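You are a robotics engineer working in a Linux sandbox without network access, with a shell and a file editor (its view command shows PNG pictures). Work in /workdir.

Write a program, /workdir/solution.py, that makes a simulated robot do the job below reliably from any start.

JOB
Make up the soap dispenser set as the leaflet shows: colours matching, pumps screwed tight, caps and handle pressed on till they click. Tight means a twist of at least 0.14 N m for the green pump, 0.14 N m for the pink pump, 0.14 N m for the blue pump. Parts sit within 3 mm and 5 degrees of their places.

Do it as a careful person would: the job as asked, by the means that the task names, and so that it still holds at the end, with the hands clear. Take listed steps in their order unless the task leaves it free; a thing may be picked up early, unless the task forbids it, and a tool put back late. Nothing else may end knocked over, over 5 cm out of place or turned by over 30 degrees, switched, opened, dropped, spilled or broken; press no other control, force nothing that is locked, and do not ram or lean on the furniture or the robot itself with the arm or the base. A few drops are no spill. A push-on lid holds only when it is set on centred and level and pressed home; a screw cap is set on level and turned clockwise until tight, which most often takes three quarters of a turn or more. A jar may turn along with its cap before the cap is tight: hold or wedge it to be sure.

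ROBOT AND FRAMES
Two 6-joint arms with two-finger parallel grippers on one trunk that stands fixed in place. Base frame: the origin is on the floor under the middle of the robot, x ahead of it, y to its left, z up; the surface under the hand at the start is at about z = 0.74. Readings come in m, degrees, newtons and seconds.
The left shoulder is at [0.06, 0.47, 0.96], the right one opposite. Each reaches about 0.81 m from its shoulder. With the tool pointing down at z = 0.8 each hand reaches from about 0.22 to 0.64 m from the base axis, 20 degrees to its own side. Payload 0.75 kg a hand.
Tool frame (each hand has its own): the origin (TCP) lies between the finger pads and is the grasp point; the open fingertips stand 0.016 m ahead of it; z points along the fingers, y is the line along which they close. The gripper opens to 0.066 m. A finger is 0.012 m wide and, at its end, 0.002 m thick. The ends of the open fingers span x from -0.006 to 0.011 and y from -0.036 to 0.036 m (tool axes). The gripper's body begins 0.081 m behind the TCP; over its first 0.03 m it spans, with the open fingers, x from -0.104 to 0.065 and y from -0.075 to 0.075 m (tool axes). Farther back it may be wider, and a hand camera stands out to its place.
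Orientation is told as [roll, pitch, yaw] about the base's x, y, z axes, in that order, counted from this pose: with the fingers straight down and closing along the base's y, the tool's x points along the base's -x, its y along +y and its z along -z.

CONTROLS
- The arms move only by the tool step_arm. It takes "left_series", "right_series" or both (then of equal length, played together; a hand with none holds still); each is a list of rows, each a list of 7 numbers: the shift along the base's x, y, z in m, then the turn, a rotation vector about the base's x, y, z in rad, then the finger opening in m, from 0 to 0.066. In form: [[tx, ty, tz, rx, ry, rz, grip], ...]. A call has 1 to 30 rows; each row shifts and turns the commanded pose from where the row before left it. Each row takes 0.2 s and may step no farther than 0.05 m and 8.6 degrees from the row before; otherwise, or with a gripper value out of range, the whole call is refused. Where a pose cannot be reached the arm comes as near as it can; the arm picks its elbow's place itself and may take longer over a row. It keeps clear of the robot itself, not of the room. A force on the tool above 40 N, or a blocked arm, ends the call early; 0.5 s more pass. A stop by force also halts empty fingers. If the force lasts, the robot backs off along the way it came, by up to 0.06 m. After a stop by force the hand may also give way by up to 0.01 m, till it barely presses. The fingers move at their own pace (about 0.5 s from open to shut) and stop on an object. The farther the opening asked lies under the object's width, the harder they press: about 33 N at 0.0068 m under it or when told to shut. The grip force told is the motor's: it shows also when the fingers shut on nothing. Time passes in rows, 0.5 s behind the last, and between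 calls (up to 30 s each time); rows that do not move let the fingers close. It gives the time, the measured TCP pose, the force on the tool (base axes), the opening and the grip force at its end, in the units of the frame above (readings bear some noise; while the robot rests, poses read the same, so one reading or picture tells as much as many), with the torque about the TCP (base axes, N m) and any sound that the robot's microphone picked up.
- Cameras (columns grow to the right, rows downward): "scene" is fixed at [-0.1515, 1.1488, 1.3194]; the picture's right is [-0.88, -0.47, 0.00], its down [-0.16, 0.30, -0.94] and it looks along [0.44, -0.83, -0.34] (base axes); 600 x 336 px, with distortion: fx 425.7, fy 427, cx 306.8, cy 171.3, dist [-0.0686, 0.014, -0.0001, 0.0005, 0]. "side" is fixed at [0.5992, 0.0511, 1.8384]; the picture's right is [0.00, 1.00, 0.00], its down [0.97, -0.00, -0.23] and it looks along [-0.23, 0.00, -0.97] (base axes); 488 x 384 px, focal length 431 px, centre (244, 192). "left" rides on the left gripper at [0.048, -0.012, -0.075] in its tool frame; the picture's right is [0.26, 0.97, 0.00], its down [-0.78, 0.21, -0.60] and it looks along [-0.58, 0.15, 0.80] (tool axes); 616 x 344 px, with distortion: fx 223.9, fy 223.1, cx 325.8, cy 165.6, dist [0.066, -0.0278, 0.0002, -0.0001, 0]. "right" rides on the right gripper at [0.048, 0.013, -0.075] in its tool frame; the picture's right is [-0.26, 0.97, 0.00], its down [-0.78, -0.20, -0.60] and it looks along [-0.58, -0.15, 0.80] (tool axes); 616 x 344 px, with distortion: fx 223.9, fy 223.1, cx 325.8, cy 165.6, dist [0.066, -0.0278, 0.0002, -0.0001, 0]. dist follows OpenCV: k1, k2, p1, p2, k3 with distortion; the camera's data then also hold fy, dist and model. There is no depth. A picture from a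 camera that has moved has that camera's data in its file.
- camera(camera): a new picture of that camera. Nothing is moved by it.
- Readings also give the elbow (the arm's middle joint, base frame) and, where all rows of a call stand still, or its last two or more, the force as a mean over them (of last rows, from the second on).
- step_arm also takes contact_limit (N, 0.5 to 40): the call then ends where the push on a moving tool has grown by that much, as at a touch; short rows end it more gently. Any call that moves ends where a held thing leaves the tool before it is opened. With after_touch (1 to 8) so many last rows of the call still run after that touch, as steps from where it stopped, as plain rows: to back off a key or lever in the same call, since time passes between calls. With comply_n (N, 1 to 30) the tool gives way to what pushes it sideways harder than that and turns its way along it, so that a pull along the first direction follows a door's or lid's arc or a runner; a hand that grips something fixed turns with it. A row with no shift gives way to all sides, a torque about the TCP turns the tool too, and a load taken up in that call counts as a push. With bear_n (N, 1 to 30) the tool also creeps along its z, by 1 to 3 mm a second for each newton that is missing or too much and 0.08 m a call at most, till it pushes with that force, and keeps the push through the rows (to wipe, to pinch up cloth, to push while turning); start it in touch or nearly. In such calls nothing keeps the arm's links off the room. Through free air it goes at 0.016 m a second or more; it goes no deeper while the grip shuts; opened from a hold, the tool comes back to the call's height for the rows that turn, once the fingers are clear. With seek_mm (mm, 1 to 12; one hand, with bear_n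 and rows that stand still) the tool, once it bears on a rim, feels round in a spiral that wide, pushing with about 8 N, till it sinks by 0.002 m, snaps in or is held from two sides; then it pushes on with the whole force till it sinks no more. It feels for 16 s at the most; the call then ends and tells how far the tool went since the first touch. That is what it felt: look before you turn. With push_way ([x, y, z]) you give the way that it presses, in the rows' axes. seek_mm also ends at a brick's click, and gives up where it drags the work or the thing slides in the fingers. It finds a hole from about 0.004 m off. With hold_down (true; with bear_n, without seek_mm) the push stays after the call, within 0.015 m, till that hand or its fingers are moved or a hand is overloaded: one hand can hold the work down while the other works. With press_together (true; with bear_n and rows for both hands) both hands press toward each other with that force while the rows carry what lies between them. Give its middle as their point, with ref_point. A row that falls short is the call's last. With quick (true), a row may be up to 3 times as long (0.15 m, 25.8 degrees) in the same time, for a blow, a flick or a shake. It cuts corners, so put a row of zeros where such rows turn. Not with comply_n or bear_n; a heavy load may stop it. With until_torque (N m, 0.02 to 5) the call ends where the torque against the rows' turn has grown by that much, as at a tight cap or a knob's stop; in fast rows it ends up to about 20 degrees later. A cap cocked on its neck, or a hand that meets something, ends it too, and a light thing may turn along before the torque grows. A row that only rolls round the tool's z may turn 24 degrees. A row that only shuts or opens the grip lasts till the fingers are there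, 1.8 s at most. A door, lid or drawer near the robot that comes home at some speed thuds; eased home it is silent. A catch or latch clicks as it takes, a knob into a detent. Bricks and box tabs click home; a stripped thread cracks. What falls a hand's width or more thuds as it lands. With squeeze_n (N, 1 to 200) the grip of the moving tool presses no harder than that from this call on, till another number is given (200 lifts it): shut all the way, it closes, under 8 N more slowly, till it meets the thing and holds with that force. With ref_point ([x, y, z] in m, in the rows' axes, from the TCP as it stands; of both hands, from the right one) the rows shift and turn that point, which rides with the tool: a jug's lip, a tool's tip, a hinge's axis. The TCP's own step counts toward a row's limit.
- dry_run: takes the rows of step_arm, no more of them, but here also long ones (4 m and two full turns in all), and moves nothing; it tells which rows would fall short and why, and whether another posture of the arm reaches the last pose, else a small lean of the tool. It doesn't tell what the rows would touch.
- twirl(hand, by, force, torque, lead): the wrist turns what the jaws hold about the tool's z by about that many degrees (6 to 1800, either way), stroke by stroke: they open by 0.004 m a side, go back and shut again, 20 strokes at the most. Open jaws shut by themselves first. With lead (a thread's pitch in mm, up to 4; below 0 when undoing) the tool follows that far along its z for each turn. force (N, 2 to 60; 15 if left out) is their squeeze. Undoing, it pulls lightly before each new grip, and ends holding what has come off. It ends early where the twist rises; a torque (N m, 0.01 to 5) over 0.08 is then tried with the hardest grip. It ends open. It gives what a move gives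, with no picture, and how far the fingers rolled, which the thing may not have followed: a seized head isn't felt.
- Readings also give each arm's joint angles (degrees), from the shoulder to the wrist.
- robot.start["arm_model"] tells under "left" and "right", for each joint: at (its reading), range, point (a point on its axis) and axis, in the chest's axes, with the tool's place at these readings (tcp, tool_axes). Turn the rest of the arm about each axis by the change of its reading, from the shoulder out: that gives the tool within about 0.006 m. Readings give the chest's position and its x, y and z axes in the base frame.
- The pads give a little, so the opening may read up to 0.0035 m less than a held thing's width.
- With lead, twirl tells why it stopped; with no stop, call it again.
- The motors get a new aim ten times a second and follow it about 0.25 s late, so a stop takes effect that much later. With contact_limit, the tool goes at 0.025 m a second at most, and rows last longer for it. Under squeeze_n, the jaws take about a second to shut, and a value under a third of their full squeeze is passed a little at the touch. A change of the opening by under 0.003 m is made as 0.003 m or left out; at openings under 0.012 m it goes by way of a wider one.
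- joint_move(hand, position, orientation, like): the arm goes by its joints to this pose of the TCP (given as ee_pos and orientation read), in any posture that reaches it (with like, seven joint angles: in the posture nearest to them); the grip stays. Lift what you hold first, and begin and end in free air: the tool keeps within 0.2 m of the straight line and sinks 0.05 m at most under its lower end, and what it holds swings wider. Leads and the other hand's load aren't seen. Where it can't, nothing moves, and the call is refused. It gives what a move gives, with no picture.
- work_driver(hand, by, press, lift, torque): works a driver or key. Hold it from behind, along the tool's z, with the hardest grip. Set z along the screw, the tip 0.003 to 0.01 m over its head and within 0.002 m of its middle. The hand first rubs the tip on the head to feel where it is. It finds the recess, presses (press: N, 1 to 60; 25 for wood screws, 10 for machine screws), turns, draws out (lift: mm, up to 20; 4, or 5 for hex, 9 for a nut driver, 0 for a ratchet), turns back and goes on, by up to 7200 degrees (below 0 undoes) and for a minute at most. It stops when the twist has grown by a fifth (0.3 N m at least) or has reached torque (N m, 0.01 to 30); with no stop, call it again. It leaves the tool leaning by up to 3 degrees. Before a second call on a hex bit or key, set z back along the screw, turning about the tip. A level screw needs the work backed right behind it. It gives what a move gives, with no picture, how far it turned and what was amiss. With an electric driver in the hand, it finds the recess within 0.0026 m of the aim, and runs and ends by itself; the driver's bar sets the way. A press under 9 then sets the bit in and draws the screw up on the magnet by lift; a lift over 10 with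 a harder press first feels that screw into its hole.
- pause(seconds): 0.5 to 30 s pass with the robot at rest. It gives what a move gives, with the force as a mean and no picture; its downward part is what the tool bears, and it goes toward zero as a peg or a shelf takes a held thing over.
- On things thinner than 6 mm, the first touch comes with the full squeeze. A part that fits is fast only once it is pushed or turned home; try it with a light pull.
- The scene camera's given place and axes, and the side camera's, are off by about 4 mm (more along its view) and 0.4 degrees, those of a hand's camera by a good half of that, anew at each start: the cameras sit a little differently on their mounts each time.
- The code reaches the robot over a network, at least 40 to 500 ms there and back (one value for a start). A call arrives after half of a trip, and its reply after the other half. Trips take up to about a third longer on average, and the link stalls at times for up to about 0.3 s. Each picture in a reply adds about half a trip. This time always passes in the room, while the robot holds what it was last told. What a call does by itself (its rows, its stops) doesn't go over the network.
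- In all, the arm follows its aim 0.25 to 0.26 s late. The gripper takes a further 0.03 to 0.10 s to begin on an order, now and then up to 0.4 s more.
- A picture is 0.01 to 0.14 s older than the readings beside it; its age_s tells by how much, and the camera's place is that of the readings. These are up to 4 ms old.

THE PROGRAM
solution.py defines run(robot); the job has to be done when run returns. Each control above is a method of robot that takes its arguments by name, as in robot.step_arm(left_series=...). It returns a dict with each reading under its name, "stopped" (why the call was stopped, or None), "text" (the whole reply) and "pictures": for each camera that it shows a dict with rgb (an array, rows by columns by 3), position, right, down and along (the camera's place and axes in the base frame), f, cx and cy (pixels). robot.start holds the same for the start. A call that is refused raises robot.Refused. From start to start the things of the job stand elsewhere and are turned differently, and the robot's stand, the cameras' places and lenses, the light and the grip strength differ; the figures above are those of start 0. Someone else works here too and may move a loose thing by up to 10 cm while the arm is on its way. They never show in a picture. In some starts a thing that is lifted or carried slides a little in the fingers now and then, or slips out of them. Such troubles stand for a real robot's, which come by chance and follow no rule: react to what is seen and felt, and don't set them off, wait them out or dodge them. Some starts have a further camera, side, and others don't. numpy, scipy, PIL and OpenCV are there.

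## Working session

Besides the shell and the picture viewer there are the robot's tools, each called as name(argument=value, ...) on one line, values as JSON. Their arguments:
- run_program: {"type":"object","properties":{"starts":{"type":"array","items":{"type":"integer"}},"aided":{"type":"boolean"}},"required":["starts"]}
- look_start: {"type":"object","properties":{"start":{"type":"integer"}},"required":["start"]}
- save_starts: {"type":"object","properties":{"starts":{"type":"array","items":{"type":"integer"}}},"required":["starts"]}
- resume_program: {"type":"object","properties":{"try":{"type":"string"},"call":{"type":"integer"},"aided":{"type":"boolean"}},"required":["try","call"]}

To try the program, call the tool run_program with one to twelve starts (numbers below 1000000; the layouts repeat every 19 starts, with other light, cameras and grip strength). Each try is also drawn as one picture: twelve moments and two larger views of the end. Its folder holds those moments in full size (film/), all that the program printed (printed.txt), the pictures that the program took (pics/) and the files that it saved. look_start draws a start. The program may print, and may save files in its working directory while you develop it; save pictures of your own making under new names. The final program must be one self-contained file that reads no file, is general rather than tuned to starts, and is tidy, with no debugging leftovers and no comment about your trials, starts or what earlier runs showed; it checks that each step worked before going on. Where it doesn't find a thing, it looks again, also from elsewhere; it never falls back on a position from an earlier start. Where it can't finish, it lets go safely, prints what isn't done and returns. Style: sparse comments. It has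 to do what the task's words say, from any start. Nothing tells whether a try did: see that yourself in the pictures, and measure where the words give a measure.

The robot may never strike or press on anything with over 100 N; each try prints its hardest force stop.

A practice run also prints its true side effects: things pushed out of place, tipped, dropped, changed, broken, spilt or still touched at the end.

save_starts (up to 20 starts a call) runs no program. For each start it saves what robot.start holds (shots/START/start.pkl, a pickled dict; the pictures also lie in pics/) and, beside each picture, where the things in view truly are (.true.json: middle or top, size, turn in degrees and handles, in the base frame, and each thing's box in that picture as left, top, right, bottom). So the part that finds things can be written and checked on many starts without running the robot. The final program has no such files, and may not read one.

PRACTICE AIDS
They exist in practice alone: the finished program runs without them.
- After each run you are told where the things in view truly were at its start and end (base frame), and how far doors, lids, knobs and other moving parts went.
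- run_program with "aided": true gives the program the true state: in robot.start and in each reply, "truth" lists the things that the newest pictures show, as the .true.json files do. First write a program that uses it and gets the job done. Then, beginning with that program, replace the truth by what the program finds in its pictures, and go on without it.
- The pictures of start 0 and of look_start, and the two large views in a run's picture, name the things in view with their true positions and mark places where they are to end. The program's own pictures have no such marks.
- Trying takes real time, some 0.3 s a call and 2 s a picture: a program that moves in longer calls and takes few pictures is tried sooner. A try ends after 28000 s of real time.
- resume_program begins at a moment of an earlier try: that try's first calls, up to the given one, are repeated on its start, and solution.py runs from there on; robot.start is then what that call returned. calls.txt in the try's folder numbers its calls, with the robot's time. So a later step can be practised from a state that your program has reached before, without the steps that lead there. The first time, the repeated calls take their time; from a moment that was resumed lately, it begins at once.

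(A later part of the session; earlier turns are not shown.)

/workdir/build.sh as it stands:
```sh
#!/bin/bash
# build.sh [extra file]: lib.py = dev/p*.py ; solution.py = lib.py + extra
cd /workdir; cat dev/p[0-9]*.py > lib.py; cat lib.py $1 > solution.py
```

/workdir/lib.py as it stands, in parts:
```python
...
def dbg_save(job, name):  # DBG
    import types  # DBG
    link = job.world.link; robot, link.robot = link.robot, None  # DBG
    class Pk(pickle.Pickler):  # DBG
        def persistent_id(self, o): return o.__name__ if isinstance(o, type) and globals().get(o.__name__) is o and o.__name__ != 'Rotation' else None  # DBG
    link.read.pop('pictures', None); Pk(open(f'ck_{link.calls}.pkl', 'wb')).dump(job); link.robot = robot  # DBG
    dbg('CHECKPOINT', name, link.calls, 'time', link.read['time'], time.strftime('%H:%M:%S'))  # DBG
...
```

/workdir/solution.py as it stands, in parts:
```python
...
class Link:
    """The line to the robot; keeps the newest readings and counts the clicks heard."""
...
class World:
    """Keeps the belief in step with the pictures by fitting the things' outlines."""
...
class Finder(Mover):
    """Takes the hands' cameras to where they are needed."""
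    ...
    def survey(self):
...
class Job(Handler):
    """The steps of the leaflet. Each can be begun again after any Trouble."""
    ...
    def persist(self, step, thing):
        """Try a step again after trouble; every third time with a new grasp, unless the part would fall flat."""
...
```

run_program(starts=[224,225,226,227,228,229,230,231,232,233,234,235])

```text
start 224: the program ran to its end; ended at 1254 s after 570 calls; force stops 0; side effects: none; picture: runs/043_start224/film.png
truly, at the start (base frame, m): green bottle middle [0.388, 0.254, 0.802], turned 30.0 degrees; pink bottle middle [0.536, 0.025, 0.802], turned -27.0 degrees; blue bottle middle [0.291, 0.163, 0.802], turned 75.0 degrees; price ticket middle [0.46, -0.05, 0.77], turned -90.0 degrees; green pump middle [0.42, -0.27, 0.823], turned -90.0 degrees; green cap middle [0.522, -0.319, 0.767], turned 161.0 degrees; pink pump middle [0.42, -0.345, 0.823], turned -90.0 degrees; pink cap middle [0.406, -0.156, 0.767], turned 103.0 degrees; blue pump middle [0.42, -0.42, 0.823], turned -90.0 degrees; blue cap middle [0.502, -0.444, 0.767], turned 72.0 degrees; carrying handle middle [0.455, 0.2, 0.843], turned -90.0 degrees; bottle carrier middle [0.304, -0.07, 0.766], turned -90.0 degrees; pump board middle [0.385, -0.07, 0.788], turned -90.0 degrees; leaflet middle [0.733, -0.107, 0.873], turned -92.0 degrees
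truly, at the end (base frame, m): green bottle middle [0.305, -0.008, 0.808], turned -91.0 degrees; pink bottle middle [0.304, -0.066, 0.808], turned -90.0 degrees; blue bottle middle [0.304, -0.124, 0.808], turned -89.0 degrees; price ticket middle [0.267, -0.066, 0.776], turned -90.0 degrees; green pump middle [0.305, -0.008, 0.834], turned -134.0 degrees; green cap middle [0.305, -0.008, 0.884], turned -141.0 degrees; pink pump middle [0.304, -0.066, 0.834], turned -89.0 degrees; pink cap middle [0.304, -0.066, 0.884], turned 116.0 degrees; blue pump middle [0.304, -0.124, 0.834], turned 166.0 degrees; blue cap middle [0.304, -0.124, 0.884], turned 132.0 degrees; carrying handle middle [0.305, -0.066, 0.85], turned -90.0 degrees; orange lead middle [0.49, 0.574, 0.743]
The set is made up.

start 225: the program ran to its end; ended at 1443 s after 593 calls; force stops 0; side effects: none; picture: runs/043_start225/film.png
truly, at the start (base frame, m): green bottle middle [0.365, 0.125, 0.802], turned 150.0 degrees; pink bottle middle [0.391, 0.289, 0.802], turned 155.0 degrees; blue bottle middle [0.262, 0.321, 0.802], turned 102.0 degrees; price ticket middle [0.46, -0.05, 0.77], turned -90.0 degrees; green pump middle [0.42, -0.27, 0.823], turned -90.0 degrees; green cap middle [0.498, -0.421, 0.767], turned -94.0 degrees; pink pump middle [0.42, -0.345, 0.823], turned -90.0 degrees; pink cap middle [0.474, -0.32, 0.767], turned 86.0 degrees; blue pump middle [0.42, -0.42, 0.823], turned -90.0 degrees; blue cap middle [0.384, -0.165, 0.767], turned -91.0 degrees; carrying handle middle [0.455, 0.2, 0.843], turned -90.0 degrees; bottle carrier middle [0.304, -0.07, 0.766], turned -90.0 degrees; pump board middle [0.385, -0.07, 0.788], turned -90.0 degrees
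truly, at the end (base frame, m): green bottle middle [0.319, -0.018, 0.808], turned -95.0 degrees; pink bottle middle [0.313, -0.076, 0.808], turned -94.0 degrees; blue bottle middle [0.307, -0.134, 0.808], turned -97.0 degrees; price ticket middle [0.276, -0.072, 0.776], turned -96.0 degrees; green pump middle [0.319, -0.018, 0.834], turned 41.0 degrees; green cap middle [0.319, -0.018, 0.884], turned -35.0 degrees; pink pump middle [0.313, -0.076, 0.834], turned 89.0 degrees; pink cap middle [0.313, -0.076, 0.884], turned -43.0 degrees; blue pump middle [0.307, -0.134, 0.834], turned 161.0 degrees; blue cap middle [0.307, -0.134, 0.884], turned 132.0 degrees; carrying handle middle [0.313, -0.076, 0.85], turned -96.0 degrees; orange lead middle [0.49, 0.574, 0.743]
The set is made up.

start 226: the program ran to its end; ended at 1147 s after 554 calls; force stops 0; side effects: none; picture: runs/043_start226/film.png
truly, at the start (base frame, m): green bottle middle [0.486, 0.362, 0.802], turned -86.0 degrees; pink bottle middle [0.494, 0.264, 0.802], turned -97.0 degrees; blue bottle middle [0.41, 0.249, 0.802], turned -6.0 degrees; price ticket middle [0.56, 0.1, 0.77], turned -90.0 degrees; green pump middle [0.52, -0.12, 0.823], turned -90.0 degrees; green cap middle [0.346, -0.326, 0.767], turned 176.0 degrees; pink pump middle [0.52, -0.195, 0.823], turned -90.0 degrees; pink cap middle [0.635, -0.166, 0.767], turned -29.0 degrees; blue pump middle [0.52, -0.27, 0.823], turned -90.0 degrees; blue cap middle [0.442, -0.18, 0.767], turned -114.0 degrees; carrying handle middle [0.555, 0.35, 0.843], turned -90.0 degrees; bottle carrier middle [0.404, 0.08, 0.766], turned -90.0 degrees; pump board middle [0.485, 0.08, 0.788], turned -90.0 degrees
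truly, at the end (base frame, m): green bottle middle [0.409, 0.141, 0.808], turned -86.0 degrees; pink bottle middle [0.409, 0.082, 0.808], turned -91.0 degrees; blue bottle middle [0.407, 0.024, 0.808], turned -90.0 degrees; price ticket middle [0.37, 0.083, 0.776], turned -90.0 degrees; green pump middle [0.409, 0.141, 0.834], turned -15.0 degrees; green cap middle [0.409, 0.141, 0.884], turned 24.0 degrees; pink pump middle [0.409, 0.082, 0.834], turned -12.0 degrees; pink cap middle [0.409, 0.082, 0.884], turned -23.0 degrees; blue pump middle [0.407, 0.024, 0.834], turned -113.0 degrees; blue cap middle [0.407, 0.024, 0.884], turned -81.0 degrees; carrying handle middle [0.409, 0.082, 0.85], turned -90.0 degrees
The set is made up.

start 227: the program ran to its end; ended at 1286 s after 514 calls; force stops 0; side effects: none; picture: runs/043_start227/film.png
truly, at the start (base frame, m): green bottle middle [0.569, 0.139, 0.802], turned 41.0 degrees; pink bottle middle [0.343, 0.33, 0.802], turned 47.0 degrees; blue bottle middle [0.332, 0.416, 0.802], turned 50.0 degrees; price ticket middle [0.51, 0.05, 0.77], turned -90.0 degrees; green pump middle [0.47, -0.17, 0.823], turned -90.0 degrees; green cap middle [0.416, -0.403, 0.767], turned 37.0 degrees; pink pump middle [0.47, -0.245, 0.823], turned -90.0 degrees; pink cap middle [0.543, -0.097, 0.767], turned 158.0 degrees; blue pump middle [0.47, -0.32, 0.823], turned -90.0 degrees; blue cap middle [0.433, -0.087, 0.767], turned -35.0 degrees; carrying handle middle [0.505, 0.3, 0.843], turned -90.0 degrees; bottle carrier middle [0.354, 0.03, 0.766], turned -90.0 degrees; pump board middle [0.435, 0.03, 0.788], turned -90.0 degrees
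truly, at the end (base frame, m): green bottle middle [0.355, 0.089, 0.808], turned -91.0 degrees; pink bottle middle [0.356, 0.032, 0.808], turned -91.0 degrees; blue bottle middle [0.355, -0.027, 0.808], turned -89.0 degrees; price ticket middle [0.317, 0.032, 0.776], turned -90.0 degrees; green pump middle [0.355, 0.089, 0.834], turned 123.0 degrees; green cap middle [0.355, 0.089, 0.884], turned 68.0 degrees; pink pump middle [0.356, 0.032, 0.834], turned -167.0 degrees; pink cap middle [0.356, 0.032, 0.884], turned -147.0 degrees; blue pump middle [0.355, -0.027, 0.834], turned -140.0 degrees; blue cap middle [0.355, -0.027, 0.884], turned -42.0 degrees; carrying handle middle [0.356, 0.032, 0.85], turned -90.0 degrees
The set is made up.

start 228: the program ran to its end; ended at 1369 s after 582 calls; force stops 0; side effects: none; picture: runs/043_start228/film.png
truly, at the start (base frame, m): green bottle middle [0.32, 0.263, 0.802], turned -115.0 degrees; pink bottle middle [0.45, 0.435, 0.802], turned 109.0 degrees; blue bottle middle [0.443, 0.292, 0.802], turned 110.0 degrees; price ticket middle [0.51, 0.1, 0.77], turned -90.0 degrees; green pump middle [0.47, -0.12, 0.823], turned -90.0 degrees; green cap middle [0.533, -0.325, 0.767], turned -88.0 degrees; pink pump middle [0.47, -0.195, 0.823], turned -90.0 degrees; pink cap middle [0.365, -0.062, 0.767], turned 178.0 degrees; blue pump middle [0.47, -0.27, 0.823], turned -90.0 degrees; blue cap middle [0.535, -0.109, 0.767], turned 144.0 degrees; carrying handle middle [0.505, 0.35, 0.843], turned -90.0 degrees; bottle carrier middle [0.354, 0.08, 0.766], turned -90.0 degrees; pump board middle [0.435, 0.08, 0.788], turned -90.0 degrees
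truly, at the end (base frame, m): green bottle middle [0.362, 0.136, 0.808], turned -92.0 degrees; pink bottle middle [0.36, 0.079, 0.808], turned -91.0 degrees; blue bottle middle [0.359, 0.021, 0.808], turned -91.0 degrees; price ticket middle [0.323, 0.08, 0.776], turned -92.0 degrees; green pump middle [0.362, 0.136, 0.834], turned -20.0 degrees; green cap middle [0.362, 0.136, 0.884], turned -142.0 degrees; pink pump middle [0.36, 0.079, 0.834], turned 131.0 degrees; pink cap middle [0.36, 0.079, 0.884], turned 173.0 degrees; blue pump middle [0.359, 0.021, 0.834], turned 143.0 degrees; blue cap middle [0.359, 0.021, 0.884], turned -155.0 degrees; carrying handle middle [0.361, 0.079, 0.85], turned -92.0 degrees
The set is made up.

start 229: the program ran to its end; ended at 1247 s after 571 calls; force stops 0; side effects: none; picture: runs/043_start229/film.png
truly, at the start (base frame, m): green bottle middle [0.492, 0.031, 0.802], turned 68.0 degrees; pink bottle middle [0.32, 0.145, 0.802], turned 23.0 degrees; blue bottle middle [0.435, 0.323, 0.802], turned 153.0 degrees; price ticket middle [0.51, -0.05, 0.77], turned -90.0 degrees; green pump middle [0.47, -0.27, 0.823], turned -90.0 degrees; green cap middle [0.301, -0.262, 0.767], turned 100.0 degrees; pink pump middle [0.47, -0.345, 0.823], turned -90.0 degrees; pink cap middle [0.378, -0.448, 0.767], turned 143.0 degrees; blue pump middle [0.47, -0.42, 0.823], turned -90.0 degrees; blue cap middle [0.572, -0.27, 0.767], turned -100.0 degrees; carrying handle middle [0.505, 0.2, 0.843], turned -90.0 degrees; bottle carrier middle [0.354, -0.07, 0.766], turned -90.0 degrees; pump board middle [0.435, -0.07, 0.788], turned -90.0 degrees; leaflet middle [0.776, -0.167, 0.873], turned -91.0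 degrees
truly, at the end (base frame, m): green bottle middle [0.359, -0.008, 0.808], turned -92.0 degrees; pink bottle middle [0.359, -0.066, 0.808], turned -90.0 degrees; blue bottle middle [0.358, -0.124, 0.808], turned -89.0 degrees; price ticket middle [0.321, -0.065, 0.776], turned -91.0 degrees; green pump middle [0.359, -0.008, 0.834], turned 172.0 degrees; green cap middle [0.359, -0.008, 0.884], turned 104.0 degrees; pink pump middle [0.359, -0.066, 0.834], turned -143.0 degrees; pink cap middle [0.359, -0.066, 0.884], turned -137.0 degrees; blue pump middle [0.358, -0.124, 0.834], turned 103.0 degrees; blue cap middle [0.358, -0.124, 0.884], turned -68.0 degrees; carrying handle middle [0.359, -0.066, 0.85], turned -91.0 degrees
The set is made up.

start 230: the program ran to its end; ended at 1281 s after 547 calls; force stops 0; side effects: none; picture: runs/043_start230/film.png
truly, at the start (base frame, m): green bottle middle [0.346, 0.172, 0.802], turned 30.0 degrees; pink bottle middle [0.539, 0.214, 0.802], turned -51.0 degrees; blue bottle middle [0.439, 0.083, 0.802], turned -61.0 degrees; price ticket middle [0.46, 0.0, 0.77], turned -90.0 degrees; green pump middle [0.42, -0.22, 0.823], turned -90.0 degrees; green cap middle [0.31, -0.363, 0.767], turned 85.0 degrees; pink pump middle [0.42, -0.295, 0.823], turned -90.0 degrees; pink cap middle [0.513, -0.121, 0.767], turned -81.0 degrees; blue pump middle [0.42, -0.37, 0.823], turned -90.0 degrees; blue cap middle [0.499, -0.252, 0.767], turned -84.0 degrees; carrying handle middle [0.455, 0.25, 0.843], turned -90.0 degrees; bottle carrier middle [0.304, -0.02, 0.766], turned -90.0 degrees; pump board middle [0.385, -0.02, 0.788], turned -90.0 degrees
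truly, at the end (base frame, m): green bottle middle [0.309, 0.039, 0.808], turned -91.0 degrees; pink bottle middle [0.307, -0.018, 0.808], turned -92.0 degrees; blue bottle middle [0.305, -0.077, 0.808], turned -92.0 degrees; price ticket middle [0.269, -0.017, 0.776], turned -91.0 degrees; green pump middle [0.309, 0.039, 0.834], turned -166.0 degrees; green cap middle [0.309, 0.039, 0.884], turned 137.0 degrees; pink pump middle [0.307, -0.018, 0.834], turned -87.0 degrees; pink cap middle [0.307, -0.018, 0.884], turned -50.0 degrees; blue pump middle [0.305, -0.077, 0.834], turned -75.0 degrees; blue cap middle [0.305, -0.077, 0.884], turned -27.0 degrees; carrying handle middle [0.307, -0.018, 0.85], turned -91.0 degrees; orange lead middle [0.49, 0.624, 0.743]
The set is made up.

start 231: the program ran to its end; ended at 1377 s after 583 calls; force stops 0; side effects: none; picture: runs/043_start231/film.png
truly, at the start (base frame, m): green bottle middle [0.483, 0.055, 0.802], turned -175.0 degrees; pink bottle middle [0.398, 0.294, 0.802], turned -130.0 degrees; blue bottle middle [0.389, 0.137, 0.802], turned 116.0 degrees; price ticket middle [0.46, -0.05, 0.77], turned -90.0 degrees; green pump middle [0.42, -0.27, 0.823], turned -90.0 degrees; green cap middle [0.463, -0.49, 0.767], turned 163.0 degrees; pink pump middle [0.42, -0.345, 0.823], turned -90.0 degrees; pink cap middle [0.438, -0.155, 0.767], turned 74.0 degrees; blue pump middle [0.42, -0.42, 0.823], turned -90.0 degrees; blue cap middle [0.387, -0.494, 0.767], turned 10.0 degrees; carrying handle middle [0.455, 0.2, 0.843], turned -90.0 degrees; bottle carrier middle [0.304, -0.07, 0.766], turned -90.0 degrees; pump board middle [0.385, -0.07, 0.788], turned -90.0 degrees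; leaflet middle [0.72, -0.036, 0.873], turned -84.0 degrees
truly, at the end (base frame, m): green bottle middle [0.313, -0.011, 0.808], turned -94.0 degrees; pink bottle middle [0.311, -0.069, 0.808], turned -90.0 degrees; blue bottle middle [0.309, -0.127, 0.808], turned -93.0 degrees; price ticket middle [0.273, -0.067, 0.776], turned -92.0 degrees; green pump middle [0.313, -0.011, 0.834], turned 67.0 degrees; green cap middle [0.313, -0.011, 0.884], turned -89.0 degrees; pink pump middle [0.311, -0.069, 0.834], turned 25.0 degrees; pink cap middle [0.311, -0.069, 0.884], turned 81.0 degrees; blue pump middle [0.309, -0.127, 0.834], turned 151.0 degrees; blue cap middle [0.309, -0.127, 0.884], turned 21.0 degrees; carrying handle middle [0.311, -0.068, 0.85], turned -92.0 degrees; orange lead middle [0.49, 0.574, 0.743]
The set is made up.

start 232: the program ran to its end; ended at 1656 s after 730 calls; force stops 0; side effects: none; picture: runs/043_start232/film.png
truly, at the start (base frame, m): green bottle middle [0.543, 0.056, 0.802], turned -46.0 degrees; pink bottle middle [0.487, 0.184, 0.802], turned 79.0 degrees; blue bottle middle [0.311, 0.254, 0.802], turned -118.0 degrees; price ticket middle [0.46, 0.1, 0.77], turned -90.0 degrees; green pump middle [0.42, -0.12, 0.823], turned -90.0 degrees; green cap middle [0.486, -0.086, 0.767], turned 30.0 degrees; pink pump middle [0.42, -0.195, 0.823], turned -90.0 degrees; pink cap middle [0.34, -0.196, 0.767], turned -12.0 degrees; blue pump middle [0.42, -0.27, 0.823], turned -90.0 degrees; blue cap middle [0.317, -0.34, 0.767], turned -146.0 degrees; carrying handle middle [0.455, 0.35, 0.843], turned -90.0 degrees; bottle carrier middle [0.304, 0.08, 0.766], turned -90.0 degrees; pump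 board middle [0.385, 0.08, 0.788], turned -90.0 degrees
truly, at the end (base frame, m): green bottle middle [0.316, 0.133, 0.808], turned -92.0 degrees; pink bottle middle [0.312, 0.076, 0.808], turned -94.0 degrees; blue bottle middle [0.309, 0.018, 0.808], turned -92.0 degrees; price ticket middle [0.274, 0.078, 0.776], turned -93.0 degrees; green pump middle [0.316, 0.133, 0.834], turned -137.0 degrees; green cap middle [0.316, 0.133, 0.884], turned -38.0 degrees; pink pump middle [0.312, 0.076, 0.834], turned 150.0 degrees; pink cap middle [0.312, 0.076, 0.884], turned 22.0 degrees; blue pump middle [0.309, 0.018, 0.834], turned -17.0 degrees; blue cap middle [0.309, 0.018, 0.884], turned -109.0 degrees; carrying handle middle [0.313, 0.076, 0.85], turned -93.0 degrees
The set is made up.

start 233: the program ran to its end; ended at 1344 s after 570 calls; force stops 0; side effects: none; picture: runs/043_start233/film.png
truly, at the start (base frame, m): green bottle middle [0.464, -0.209, 0.802], turned 63.0 degrees; pink bottle middle [0.513, 0.188, 0.802], turned -78.0 degrees; blue bottle middle [0.404, 0.185, 0.802], turned -7.0 degrees; price ticket middle [0.46, -0.1, 0.77], turned -90.0 degrees; green pump middle [0.42, -0.32, 0.823], turned -90.0 degrees; green cap middle [0.391, -0.104, 0.767], turned 1.0 degrees; pink pump middle [0.42, -0.395, 0.823], turned -90.0 degrees; pink cap middle [0.296, -0.266, 0.767], turned -174.0 degrees; blue pump middle [0.42, -0.47, 0.823], turned -90.0 degrees; blue cap middle [0.274, -0.529, 0.767], turned -166.0 degrees; carrying handle middle [0.455, 0.15, 0.843], turned -90.0 degrees; orange lead middle [0.49, 0.524, 0.743]; orange plug middle [0.596, 0.496, 0.747], turned -90.0 degrees; orange plug middle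 [0.596, 0.552, 0.747], turned -90.0 degrees; blue lead middle [0.49, 0.692, 0.743]; blue plug middle [0.596, 0.664, 0.747], turned -90.0 degrees
truly, at the end (base frame, m): green bottle middle [0.305, -0.059, 0.808], turned -93.0 degrees; pink bottle middle [0.305, -0.117, 0.808], turned -89.0 degrees; blue bottle middle [0.305, -0.176, 0.808], turned -89.0 degrees; price ticket middle [0.267, -0.117, 0.776], turned -91.0 degrees; green pump middle [0.305, -0.059, 0.834], turned 114.0 degrees; green cap middle [0.305, -0.059, 0.884], turned 107.0 degrees; pink pump middle [0.305, -0.117, 0.834], turned -119.0 degrees; pink cap middle [0.305, -0.117, 0.884], turned -164.0 degrees; blue pump middle [0.305, -0.176, 0.834], turned -83.0 degrees; blue cap middle [0.305, -0.176, 0.884], turned -102.0 degrees; carrying handle middle [0.305, -0.117, 0.85], turned -91.0 degrees; orange lead middle [0.49, 0.524, 0.743]; blue lead middle [0.49, 0.692, 0.743]
The set is made up.

start 234: the program ran to its end; ended at 1322 s after 603 calls; force stops 0; side effects: none; picture: runs/043_start234/film.png
truly, at the start (base frame, m): green bottle middle [0.477, 0.054, 0.802], turned -68.0 degrees; pink bottle middle [0.627, 0.063, 0.802], turned 104.0 degrees; blue bottle middle [0.384, 0.304, 0.802], turned -34.0 degrees; price ticket middle [0.56, -0.1, 0.77], turned -90.0 degrees; green pump middle [0.52, -0.32, 0.823], turned -90.0 degrees; green cap middle [0.511, -0.094, 0.767], turned -153.0 degrees; pink pump middle [0.52, -0.395, 0.823], turned -90.0 degrees; pink cap middle [0.617, -0.468, 0.767], turned 77.0 degrees; blue pump middle [0.52, -0.47, 0.823], turned -90.0 degrees; blue cap middle [0.556, -0.229, 0.767], turned -3.0 degrees; carrying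 handle middle [0.555, 0.15, 0.843], turned -90.0 degrees; bottle carrier middle [0.404, -0.12, 0.766], turned -90.0 degrees; pump board middle [0.485, -0.12, 0.788], turned -90.0 degrees
truly, at the end (base frame, m): green bottle middle [0.408, -0.061, 0.808], turned -94.0 degrees; pink bottle middle [0.405, -0.119, 0.808], turned -93.0 degrees; blue bottle middle [0.405, -0.177, 0.808], turned -92.0 degrees; price ticket middle [0.368, -0.118, 0.776], turned -92.0 degrees; green pump middle [0.408, -0.061, 0.834], turned -151.0 degrees; green cap middle [0.408, -0.061, 0.884], turned -121.0 degrees; pink pump middle [0.405, -0.119, 0.834], turned 133.0 degrees; pink cap middle [0.405, -0.119, 0.884], turned 114.0 degrees; blue pump middle [0.405, -0.177, 0.834], turned 88.0 degrees; blue cap middle [0.405, -0.177, 0.884], turned -3.0 degrees; carrying handle middle [0.406, -0.119, 0.85], turned -92.0 degrees
The set is made up.

start 235: the program ran to its end; ended at 1426 s after 553 calls; force stops 0; side effects: none; picture: runs/043_start235/film.png
truly, at the start (base frame, m): green bottle middle [0.484, 0.196, 0.802], turned 53.0 degrees; pink bottle middle [0.636, 0.252, 0.802], turned -129.0 degrees; blue bottle middle [0.451, 0.375, 0.802], turned -35.0 degrees; price ticket middle [0.56, -0.05, 0.77], turned -90.0 degrees; green pump middle [0.52, -0.27, 0.823], turned -90.0 degrees; green cap middle [0.4, -0.472, 0.767], turned 134.0 degrees; pink pump middle [0.52, -0.345, 0.823], turned -90.0 degrees; pink cap middle [0.583, -0.368, 0.767], turned 56.0 degrees; blue pump middle [0.52, -0.42, 0.823], turned -90.0 degrees; blue cap middle [0.55, -0.185, 0.767], turned 171.0 degrees; carrying handle middle [0.555, 0.2, 0.843], turned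 -90.0 degrees; bottle carrier middle [0.404, -0.07, 0.766], turned -90.0 degrees; pump board middle [0.485, -0.07, 0.788], turned -90.0 degrees
truly, at the end (base frame, m): green bottle middle [0.407, -0.007, 0.808], turned -93.0 degrees; pink bottle middle [0.405, -0.066, 0.808], turned -94.0 degrees; blue bottle middle [0.403, -0.123, 0.808], turned -93.0 degrees; price ticket middle [0.367, -0.064, 0.776], turned -92.0 degrees; green pump middle [0.407, -0.007, 0.834], turned 170.0 degrees; green cap middle [0.407, -0.007, 0.884], turned -173.0 degrees; pink pump middle [0.405, -0.066, 0.834], turned -55.0 degrees; pink cap middle [0.405, -0.066, 0.884], turned 98.0 degrees; blue pump middle [0.403, -0.123, 0.834], turned -152.0 degrees; blue cap middle [0.403, -0.123, 0.884], turned 174.0 degrees; carrying handle middle [0.405, -0.065, 0.85], turned -92.0 degrees
The set is made up.
```

```bash
cd /workdir; ls runs/043_start232 | head -20; head -c 1200 runs/043_start232/calls.txt; echo; for s in $(seq 224 235); do echo $s $(grep -ciE "thud|crack" runs/043_start$s/calls.txt) $(cat runs/043_start$s/printed.txt | head -5); done
```

```text
calls.txt
film
film.png
pics
printed.txt
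solution.py
1 5.5 s step_arm
2 11.6 s step_arm
3 17.4 s step_arm
4 17.5 s camera
5 20.4 s step_arm
6 20.5 s camera
7 24.9 s step_arm
8 25.1 s camera
9 31.0 s step_arm
10 31.1 s camera
11 34.0 s step_arm
12 34.1 s camera
13 38.8 s step_arm
14 38.9 s camera
15 58.2 s step_arm
16 58.4 s camera
17 60.0 s step_arm
18 61.1 s step_arm
19 62.4 s step_arm
20 63.5 s step_arm
21 65.0 s step_arm
22 67.0 s step_arm
23 74.0 s step_arm
24 75.5 s step_arm
25 80.7 s step_arm
26 80.8 s camera
27 81.1 s camera
28 82.8 s step_arm
29 83.9 s step_arm
30 85.0 s step_arm
31 86.0 s step_arm
32 88.1 s step_arm
33 90.6 s step_arm
34 91.9 s step_arm
35 93.4 s step_arm
36 95.0 s step_arm
37 95.2 s camera
38 101.6 s step_arm
39 101.7 s camera
40 108.7 s step_arm
41 112.0 s step_arm
42 112.1 s camera
43 115.0 s step_arm
44 115.1 s camera
45 119.5 s step_arm
46 119.7 s camera
47 125.5 s step_arm
48 125.7 s camera
49 128.5 s step_arm
50 128.7 s camera
51 133.1 s step_arm
52 133.3 s camera
53 140.9 s step_arm
54 142.2 s step_arm
55 142.3 s camera
56 150.8 s step_arm
57 154.7 s step_arm
58 154.9 s camera
59 158.4 s step_arm
60 158.5 s camera
61 161.4 s step_arm
62 161.5 s camera
63 166.0 s step_arm
64 166.1 s camera
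65 170.6 s 
224 0 The set is made up.
225 0 The set is made up.
226 0 The set is made up.
227 0 The set is made up.
228 0 The set is made up.
229 0 The set is made up.
230 0 The set is made up.
231 0 The set is made up.
232 0 The set is made up.
233 0 The set is made up.
234 0 The set is made up.
235 0 The set is made up.
```

View /workdir/runs/043_start232/film.png

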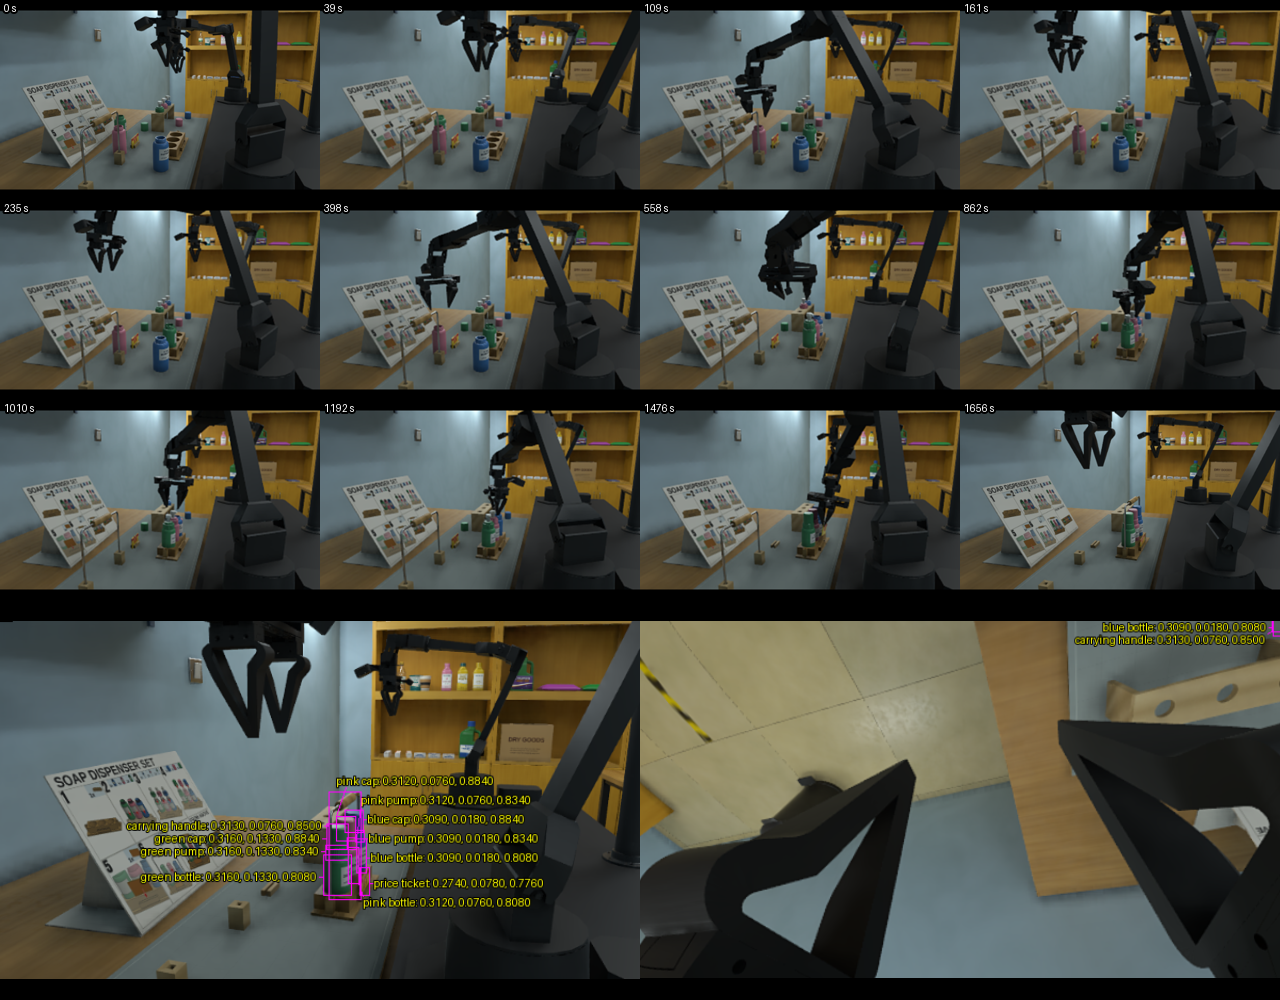

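```bash
cd /workdir; ls runs/043_start232/pics | head -90 | tr '\n' ' '; echo; sed -n 37,190p runs/043_start232/calls.txt | awk '{printf "%s:%s%s ", $1, int($2), substr($4,1,1)}'; cat mont.py
```

```text
000_left.json 000_left.png 000_right.json 000_right.png 000_scene.json 000_scene.png 000_side.json 000_side.png 007_left.json 007_left.png 009_left.json 009_left.png 012_left.json 012_left.png 015_right.json 015_right.png 017_right.json 017_right.png 020_right.json 020_right.png 023_left.json 023_left.png 036_left.json 036_left.png 037_right.json 037_right.png 049_left.json 049_left.png 052_left.json 052_left.png 056_left.json 056_left.png 059_left.json 059_left.png 061_left.json 061_left.png 064_right.json 064_right.png 066_right.json 066_right.png 069_right.json 069_right.png 073_left.json 073_left.png 077_left.json 077_left.png 079_left.json 079_left.png 082_left.json 082_left.png 084_left.json 084_left.png 087_right.json 087_right.png 089_right.json 089_right.png 091_right.json 091_right.png 094_left.json 094_left.png 096_left.json 096_left.png 099_left.json 099_left.png 101_left.json 101_left.png 103_left.json 103_left.png 106_right.json 106_right.png 108_right.json 108_right.png 110_right.json 110_right.png 113_left.json 113_left.png 115_left.json 115_left.png 117_left.json 117_left.png 120_left.json 120_left.png 122_left.json 122_left.png 124_right.json 124_right.png 127_right.json 127_right.png 129_right.json 129_right.png 
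37:95c 38:101s 39:101c 40:108s 41:112s 42:112c 43:115s 44:115c 45:119s 46:119c 47:125s 48:125c 49:128s 50:128c 51:133s 52:133c 53:140s 54:142s 55:142c 56:150s 57:154s 58:154c 59:158s 60:158c 61:161s 62:161c 63:166s 64:166c 65:170s 66:170c 67:173s 68:173c 69:178s 70:178c 71:184s 72:184c 73:192s 74:192c 75:195s 76:195c 77:198s 78:198c 79:203s 80:203c 81:207s 82:208c 83:210s 84:211c 85:215s 86:215c 87:221s 88:221c 89:228s 90:228c 91:231s 92:232c 93:234s 94:235c 95:239s 96:239c 97:244s 98:244c 99:247s 100:247c 101:251s 102:251c 103:259s 104:259c 105:268s 106:270s 107:270c 108:274s 109:274c 110:277s 111:277c 112:281s 113:281c 114:286s 115:286c 116:289s 117:289c 118:293s 119:294c 120:300s 121:300c 122:309s 123:311s 124:311c 125:315s 126:315c 127:318s 128:318c 129:322s 130:322c 131:327s 132:327c 133:330s 134:330c 135:335s 136:335c 137:342s 138:342c 139:351s 140:355s 141:355c 142:359s 143:359c 144:362s 145:362c 146:366s 147:366c 148:371s 149:371c 150:374s 151:374c 152:378s 153:379c 154:387s 155:388s 156:388c 157:397s 158:399s 159:399c 160:401s 161:402s 162:403s 163:404s 164:406s 165:408s 166:413s 167:418s 168:418c 169:419c 170:420s 171:421s 172:423s 173:424s 174:426s 175:431s 176:435s 177:438s 178:439s 179:441s 180:442s 181:442c 182:447s 183:447c 184:448s 185:449s 186:451s 187:452s 188:453s 189:455s 190:462s import sys,cv2,numpy as np
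# mont.py out cols scale files...
out,cols,sc=sys.argv[1],int(sys.argv[2]),float(sys.argv[3])
ims=[]
for f in sys.argv[4:]:
    crop=None
    if ':' in f: f,c=f.split(':'); crop=[int(x) for x in c.split(',')]
    im=cv2.imread(f)
    if crop: im=im[crop[1]:crop[3],crop[0]:crop[2]]
    im=cv2.resize(im,None,fx=sc,fy=sc,interpolation=cv2.INTER_CUBIC if sc>1 else cv2.INTER_AREA)
    cv2.putText(im,f.split('/')[-1][:-4],(3,12),0,0.45,(0,255,255),1)
    ims.append(im)
H=max(i.shape[0] for i in ims);W=max(i.shape[1] for i in ims)
rows=(len(ims)+cols-1)//cols
M=np.zeros((rows*H,cols*W,3),np.uint8)
for k,i in enumerate(ims): M[k//cols*H:k//cols*H+i.shape[0],k%cols*W:k%cols*W+i.shape[1]]=i
cv2.imwrite(out,M)
```

```bash
cd /workdir; P=runs/043_start232/pics; ls $P/*.png | xargs -n1 basename | sed -n 38,75p | tr '\n' ' '; python3 mont.py m1.png 3 0.8 $P/{049_left,052_left,056_left,059_left,061_left,073_left,077_left,094_left,096_left}.png
```

```text
113_left.png 115_left.png 117_left.png 120_left.png 122_left.png 124_right.png 127_right.png 129_right.png 131_left.png 135_left.png 137_left.png 139_left.png 141_left.png 144_right.png 146_right.png 148_right.png 150_left.png 154_left.png 156_left.png 158_left.png 160_left.png 163_right.png 165_right.png 167_right.png 169_left.png 173_left.png 175_left.png 177_left.png 179_left.png 182_right.png 184_right.png 186_right.png 189_left.png 193_left.png 202_left.png 204_right.png 217_left.png 219_left.png 
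```

View /workdir/m1.png

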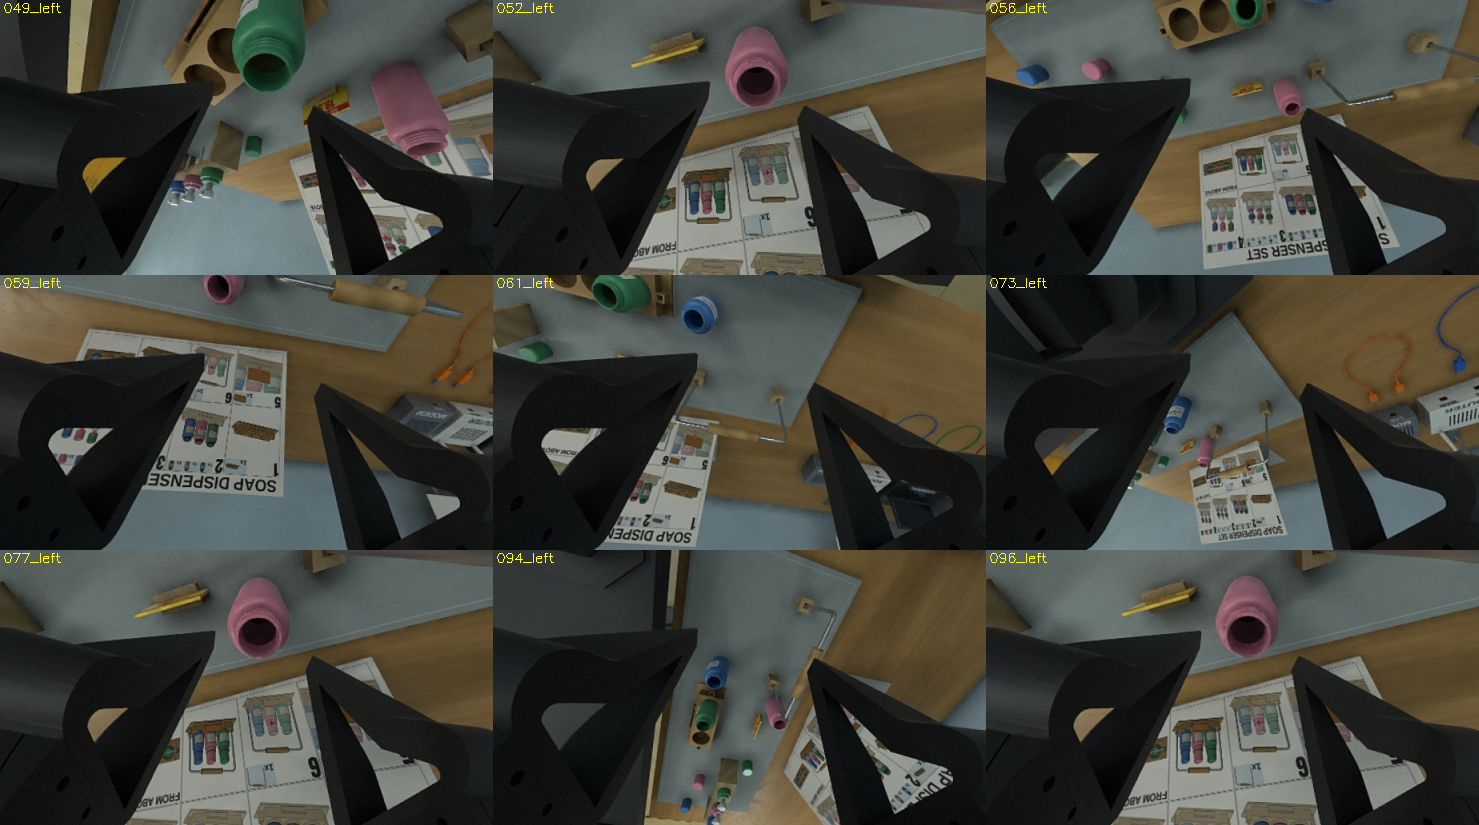

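```bash
cd /workdir; cat > dev/x7.py <<'EOF'

def run(robot):
    world = World(Link(robot)); job = Job(world); job.survey()
    job.persist(job.fit_bottle, world.bottles['green'])
    look = Finder.look
    def saving(self, *hands):
        dbg_save(self, 'look')
        if world.link.calls > 75: raise SystemError
        return look(self, *hands)
    Finder.look = saving
    try: job.persist(job.fit_bottle, world.bottles['pink'])
    except SystemError: pass
EOF
./build.sh dev/x7.py; python3 -c "import solution"
```

```text
(no output)
```

run_program(starts=[232], aided=true)

```text
start 232: the program ran to its end; ended at 218 s after 83 calls; force stops 0; side effects: pump bottle1 is still touched; picture: runs/044_start232/film.png
truly, at the start (base frame, m): green bottle middle [0.543, 0.056, 0.802], turned -46.0 degrees; pink bottle middle [0.487, 0.184, 0.802], turned 79.0 degrees; blue bottle middle [0.311, 0.254, 0.802], turned -118.0 degrees; price ticket middle [0.46, 0.1, 0.77], turned -90.0 degrees; green pump middle [0.42, -0.12, 0.823], turned -90.0 degrees; green cap middle [0.486, -0.086, 0.767], turned 30.0 degrees; pink pump middle [0.42, -0.195, 0.823], turned -90.0 degrees; pink cap middle [0.34, -0.196, 0.767], turned -12.0 degrees; blue pump middle [0.42, -0.27, 0.823], turned -90.0 degrees; blue cap middle [0.317, -0.34, 0.767], turned -146.0 degrees; carrying handle middle [0.455, 0.35, 0.843], turned -90.0 degrees; bottle carrier middle [0.304, 0.08, 0.766], turned -90.0 degrees; pump board middle [0.385, 0.08, 0.788], turned -90.0 degrees
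truly, at the end (base frame, m): green bottle middle [0.31, 0.137, 0.808], turned -62.0 degrees; pink bottle middle [0.308, 0.08, 0.849], turned 49.0 degrees; blue bottle middle [0.311, 0.254, 0.802], turned -118.0 degrees; price ticket middle [0.46, 0.1, 0.77], turned -90.0 degrees; green pump middle [0.42, -0.12, 0.823], turned -90.0 degrees; green cap middle [0.486, -0.086, 0.767], turned 30.0 degrees; pink pump middle [0.42, -0.195, 0.823], turned -90.0 degrees; pink cap middle [0.34, -0.196, 0.767], turned -12.0 degrees; blue pump middle [0.42, -0.27, 0.823], turned -90.0 degrees; blue cap middle [0.317, -0.34, 0.767], turned -146.0 degrees; carrying handle middle [0.455, 0.35, 0.843], turned -90.0 degrees; bottle carrier middle [0.304, 0.08, 0.766], turned -90.0 degrees; pump board middle [0.385, 0.08, 0.788], turned -90.0 degrees; leaflet middle [0.712, 0.116, 0.873], turned -86.0 degrees
```

```bash
cd /workdir; grep -vE "settle|travel" runs/044_start232/log.txt | cut -c1-200 | awk '/plan green bottle/{f=1} f' | head -90; ls runs/044_start232
```

```text
plan green bottle 33 left tilt 22 
fit 16 ['l'] boar:38/43 grbo:107/135 grpu:3/5 grca:41/42
  truth green bottle true [233. -24.  53.] tilt 0 yaw -46.0 est-true [-0.1  1.   0.3] lean 0.0
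gripped green bottle 0.0324 33.3 [-0.09 -0.5  -0.56  0.75  0.68  0.2 ]
fit 27 ['l', 'r'] boar:193/240 carr:241/247 tick:23/34 hand:45/60 grbo:137/225 pibo:146/152 blbo:24/37 grpu:54/63 grca:49/49
  truth green bottle true [ -2.  56. 103.] tilt 0 yaw -62.0 est-true [ 0.5 -0.  -0.6] lean 0.3
  truth carrier true [-6.  0. 17.] tilt 0 yaw -90.0 est-true [ 0.  -0.3  0. ] lean 0.0
enter green bottle [ 0.83 -0.77 -4.31] [ 0.3 -0.9  2.2]
lower green bottle [ 0.8  -0.71  1.35] [-0.9  0.3  5.9]
fit 35 ['l'] boar:122/145 carr:110/113 tick:19/22 hand:2/12 grbo:95/144 pibo:75/80 grpu:34/48 pipu:28/34 blpu:12/18 grca:31/32
confirm green bottle (np.int64(144), np.int64(95)) 1.2
  truth green bottle true [ 0. 57. 59.] tilt 0 yaw -62.0 est-true [0.2 0.9 1.2] lean 0.2
  truth carrier true [-6.  0. 17.] tilt 0 yaw -90.0 est-true [ 0.3 -0.1  0. ] lean 0.0
plan pink bottle 3 left tilt 0 
CHECKPOINT look 36 time 100.2 06:38:34
fit 37 ['l'] boar:74/106 tick:20/39 hand:0/51 pibo:136/140
MISSING handle
  truth pink bottle true [177. 104.  53.] tilt 0 yaw 79.0 est-true [0.2 0.5 0.2] lean 0.0
shows_board [(96, 84), (60, 58), (84, 79), (143, 138), (35, 35), (96, 90)]
search handle [(0.32, 432.0, 121.0, -6.0, 88), (0.31, 437.0, 103.0, -6.0, 88), (0.18, 83.0, 68.0, -6.0, 88)]
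fit 50 ['l'] boar:69/101 tick:19/39 hand:21/117 pibo:128/132
fit 50 ['l'] boar:70/102 tick:19/39 hand:23/119 pibo:130/134
fit 50 ['l'] boar:74/104 tick:19/39 hand:3/52 pibo:137/141
fit 53 ['l'] boar:74/86 tick:7/11 grbo:7/7 pibo:25/37 blbo:30/30 grpu:6/12 grca:13/17
search handle [(0.57, 84.0, 105.0, -6.0, 88), (0.56, 446.0, 85.0, -6.0, 88), (0.54, 75.0, -101.0, 3.0, 88)]
fit 53 ['l', 'l'] boar:141/185 tick:27/50 hand:19/102 grbo:7/7 pibo:162/177 blbo:30/30 grpu:5/12 grca:13/17
fit 53 ['l', 'l'] boar:141/186 tick:27/50 hand:19/136 grbo:7/7 pibo:161/175 blbo:30/30 grpu:5/12 grca:13/17
fit 53 ['l', 'l'] boar:142/186 tick:27/48 hand:6/51 grbo:7/7 pibo:160/175 blbo:30/30 grpu:5/12 grca:11/15
fit 53 ['l', 'l'] boar:140/185 tick:27/50 hand:27/163 grbo:7/7 pibo:162/174 blbo:30/30 grpu:5/12 grca:13/17
fit 53 ['l', 'l'] boar:146/188 tick:27/50 hand:83/145 grbo:7/7 pibo:156/161 blbo:30/30 grpu:5/12 grca:13/17
  truth handle true [145. 270.  94.] tilt 0 yaw -90.0 est-true [1.3 0.6 0.6] lean 0.1
plan pink bottle 3 left tilt 0 
CHECKPOINT look 55 time 154.4 06:39:40
fit 56 ['l'] boar:75/104 tick:19/39 hand:7/50 pibo:135/141
MISSING handle
  truth pink bottle true [177. 104.  53.] tilt 0 yaw 79.0 est-true [0.1 0.4 0.2] lean 0.0
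shows_board [(97, 86), (60, 56), (84, 78), (144, 140), (35, 35), (94, 88)]
search handle [(0.29, 432.0, 126.0, -6.0, 88), (0.27, 432.0, 93.0, 3.0, 88), (0.15, 78.0, 73.0, 3.0, 88)]
fit 68 ['l'] boar:65/97 tick:19/39 hand:10/102 pibo:129/135
fit 68 ['l'] boar:60/91 tick:19/39 hand:29/118 pibo:132/137
fit 68 ['l'] boar:74/104 tick:19/39 hand:7/50 pibo:135/141
fit 70 ['l'] boar:147/170 carr:67/68 tick:1/13 grbo:26/26 pibo:48/58 blbo:44/44 grpu:11/17 pipu:8/11 grca:11/23 pica:19/19 blca:17/17
search handle [(0.57, 446.0, 45.0, -6.0, 88), (0.56, 84.0, 25.0, -6.0, 88), (0.48, 445.0, 6.0, -6.0, 88)]
fit 70 ['l', 'l'] boar:198/252 carr:67/68 tick:20/52 hand:31/188 grbo:26/26 pibo:181/195 blbo:44/44 grpu:11/17 pipu:8/11 grca:11/23 pica:19/19 blca:17/17
fit 70 ['l', 'l'] boar:201/255 carr:67/68 tick:20/52 hand:7/45 grbo:26/26 pibo:178/195 blbo:44/44 grpu:11/17 pipu:8/11 grca:11/23 pica:19/19 blca:17/17
fit 70 ['l', 'l'] boar:201/255 carr:67/68 tick:20/52 hand:49/171 grbo:26/26 pibo:179/195 blbo:44/44 grpu:11/17 pipu:8/11 grca:11/23 pica:19/19 blca:17/17
fit 70 ['l', 'l'] boar:198/252 carr:67/68 tick:20/52 hand:7/69 grbo:26/26 pibo:178/195 blbo:44/44 grpu:11/17 pipu:8/11 grca:11/23 pica:19/19 blca:17/17
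fit 70 ['l', 'l'] boar:220/268 carr:67/68 tick:20/52 hand:63/166 grbo:26/26 pibo:174/181 blbo:44/44 grpu:11/17 pipu:8/11 grca:11/23 pica:19/19 blca:17/17
fit 72 ['l'] boar:103/118 carr:52/64 tick:0/6 grbo:26/27 pibo:47/60 blbo:37/39 grca:12/12
search handle [(0.65, 446.0, 110.0, -6.0, 88), (0.64, 84.0, 35.0, -6.0, 88), (0.55, 85.0, 144.0, -6.0, 88)]
fit 72 ['l', 'l', 'l'] boar:289/358 carr:119/132 tick:20/58 hand:28/228 grbo:52/53 pibo:226/255 blbo:81/83 grpu:11/17 pipu:8/11 grca:23/35 pica:19/19 blca:17/17
fit 72 ['l', 'l', 'l'] boar:294/363 carr:119/132 tick:20/58 hand:22/81 grbo:52/53 pibo:225/250 blbo:81/83 grpu:11/17 pipu:8/11 grca:23/35 pica:19/19 blca:17/17
fit 72 ['l', 'l', 'l'] boar:292/361 carr:119/132 tick:20/58 hand:17/117 grbo:52/53 pibo:222/252 blbo:81/83 grpu:11/17 pipu:8/11 grca:23/35 pica:19/19 blca:17/17
fit 72 ['l', 'l', 'l'] boar:317/386 carr:117/129 tick:20/58 hand:7/25 grbo:52/53 pibo:229/259 blbo:81/83 grpu:11/17 pipu:8/11 grca:23/35 pica:19/19 blca:17/17
fit 72 ['l', 'l', 'l'] boar:324/389 carr:119/132 tick:20/58 hand:206/291 grbo:52/53 pibo:227/239 blbo:81/83 grpu:11/17 pipu:8/11 grca:23/35 pica:19/19 blca:17/17
  truth handle true [145. 270.  94.] tilt 0 yaw -90.0 est-true [0.7 0.9 0.4] lean 0.1
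plan pink bottle 3 left tilt 0 
CHECKPOINT look 73 time 196.8 06:40:36
fit 74 ['l'] boar:75/106 tick:21/39 pibo:137/141
  truth pink bottle true [177. 104.  53.] tilt 0 yaw 79.0 est-true [0.1 0.3 0.2] lean 0.0
gripped pink bottle 0.032 33.1 [ 1.68 -0.8   0.43  0.25  0.02 -0.04]
CHECKPOINT look 83 time 217.9 06:41:10
calls.txt
ck_36.pkl
ck_55.pkl
ck_73.pkl
ck_83.pkl
film
film.png
log.txt
ov
pics
printed.txt
solution.py
trace.pkl
```

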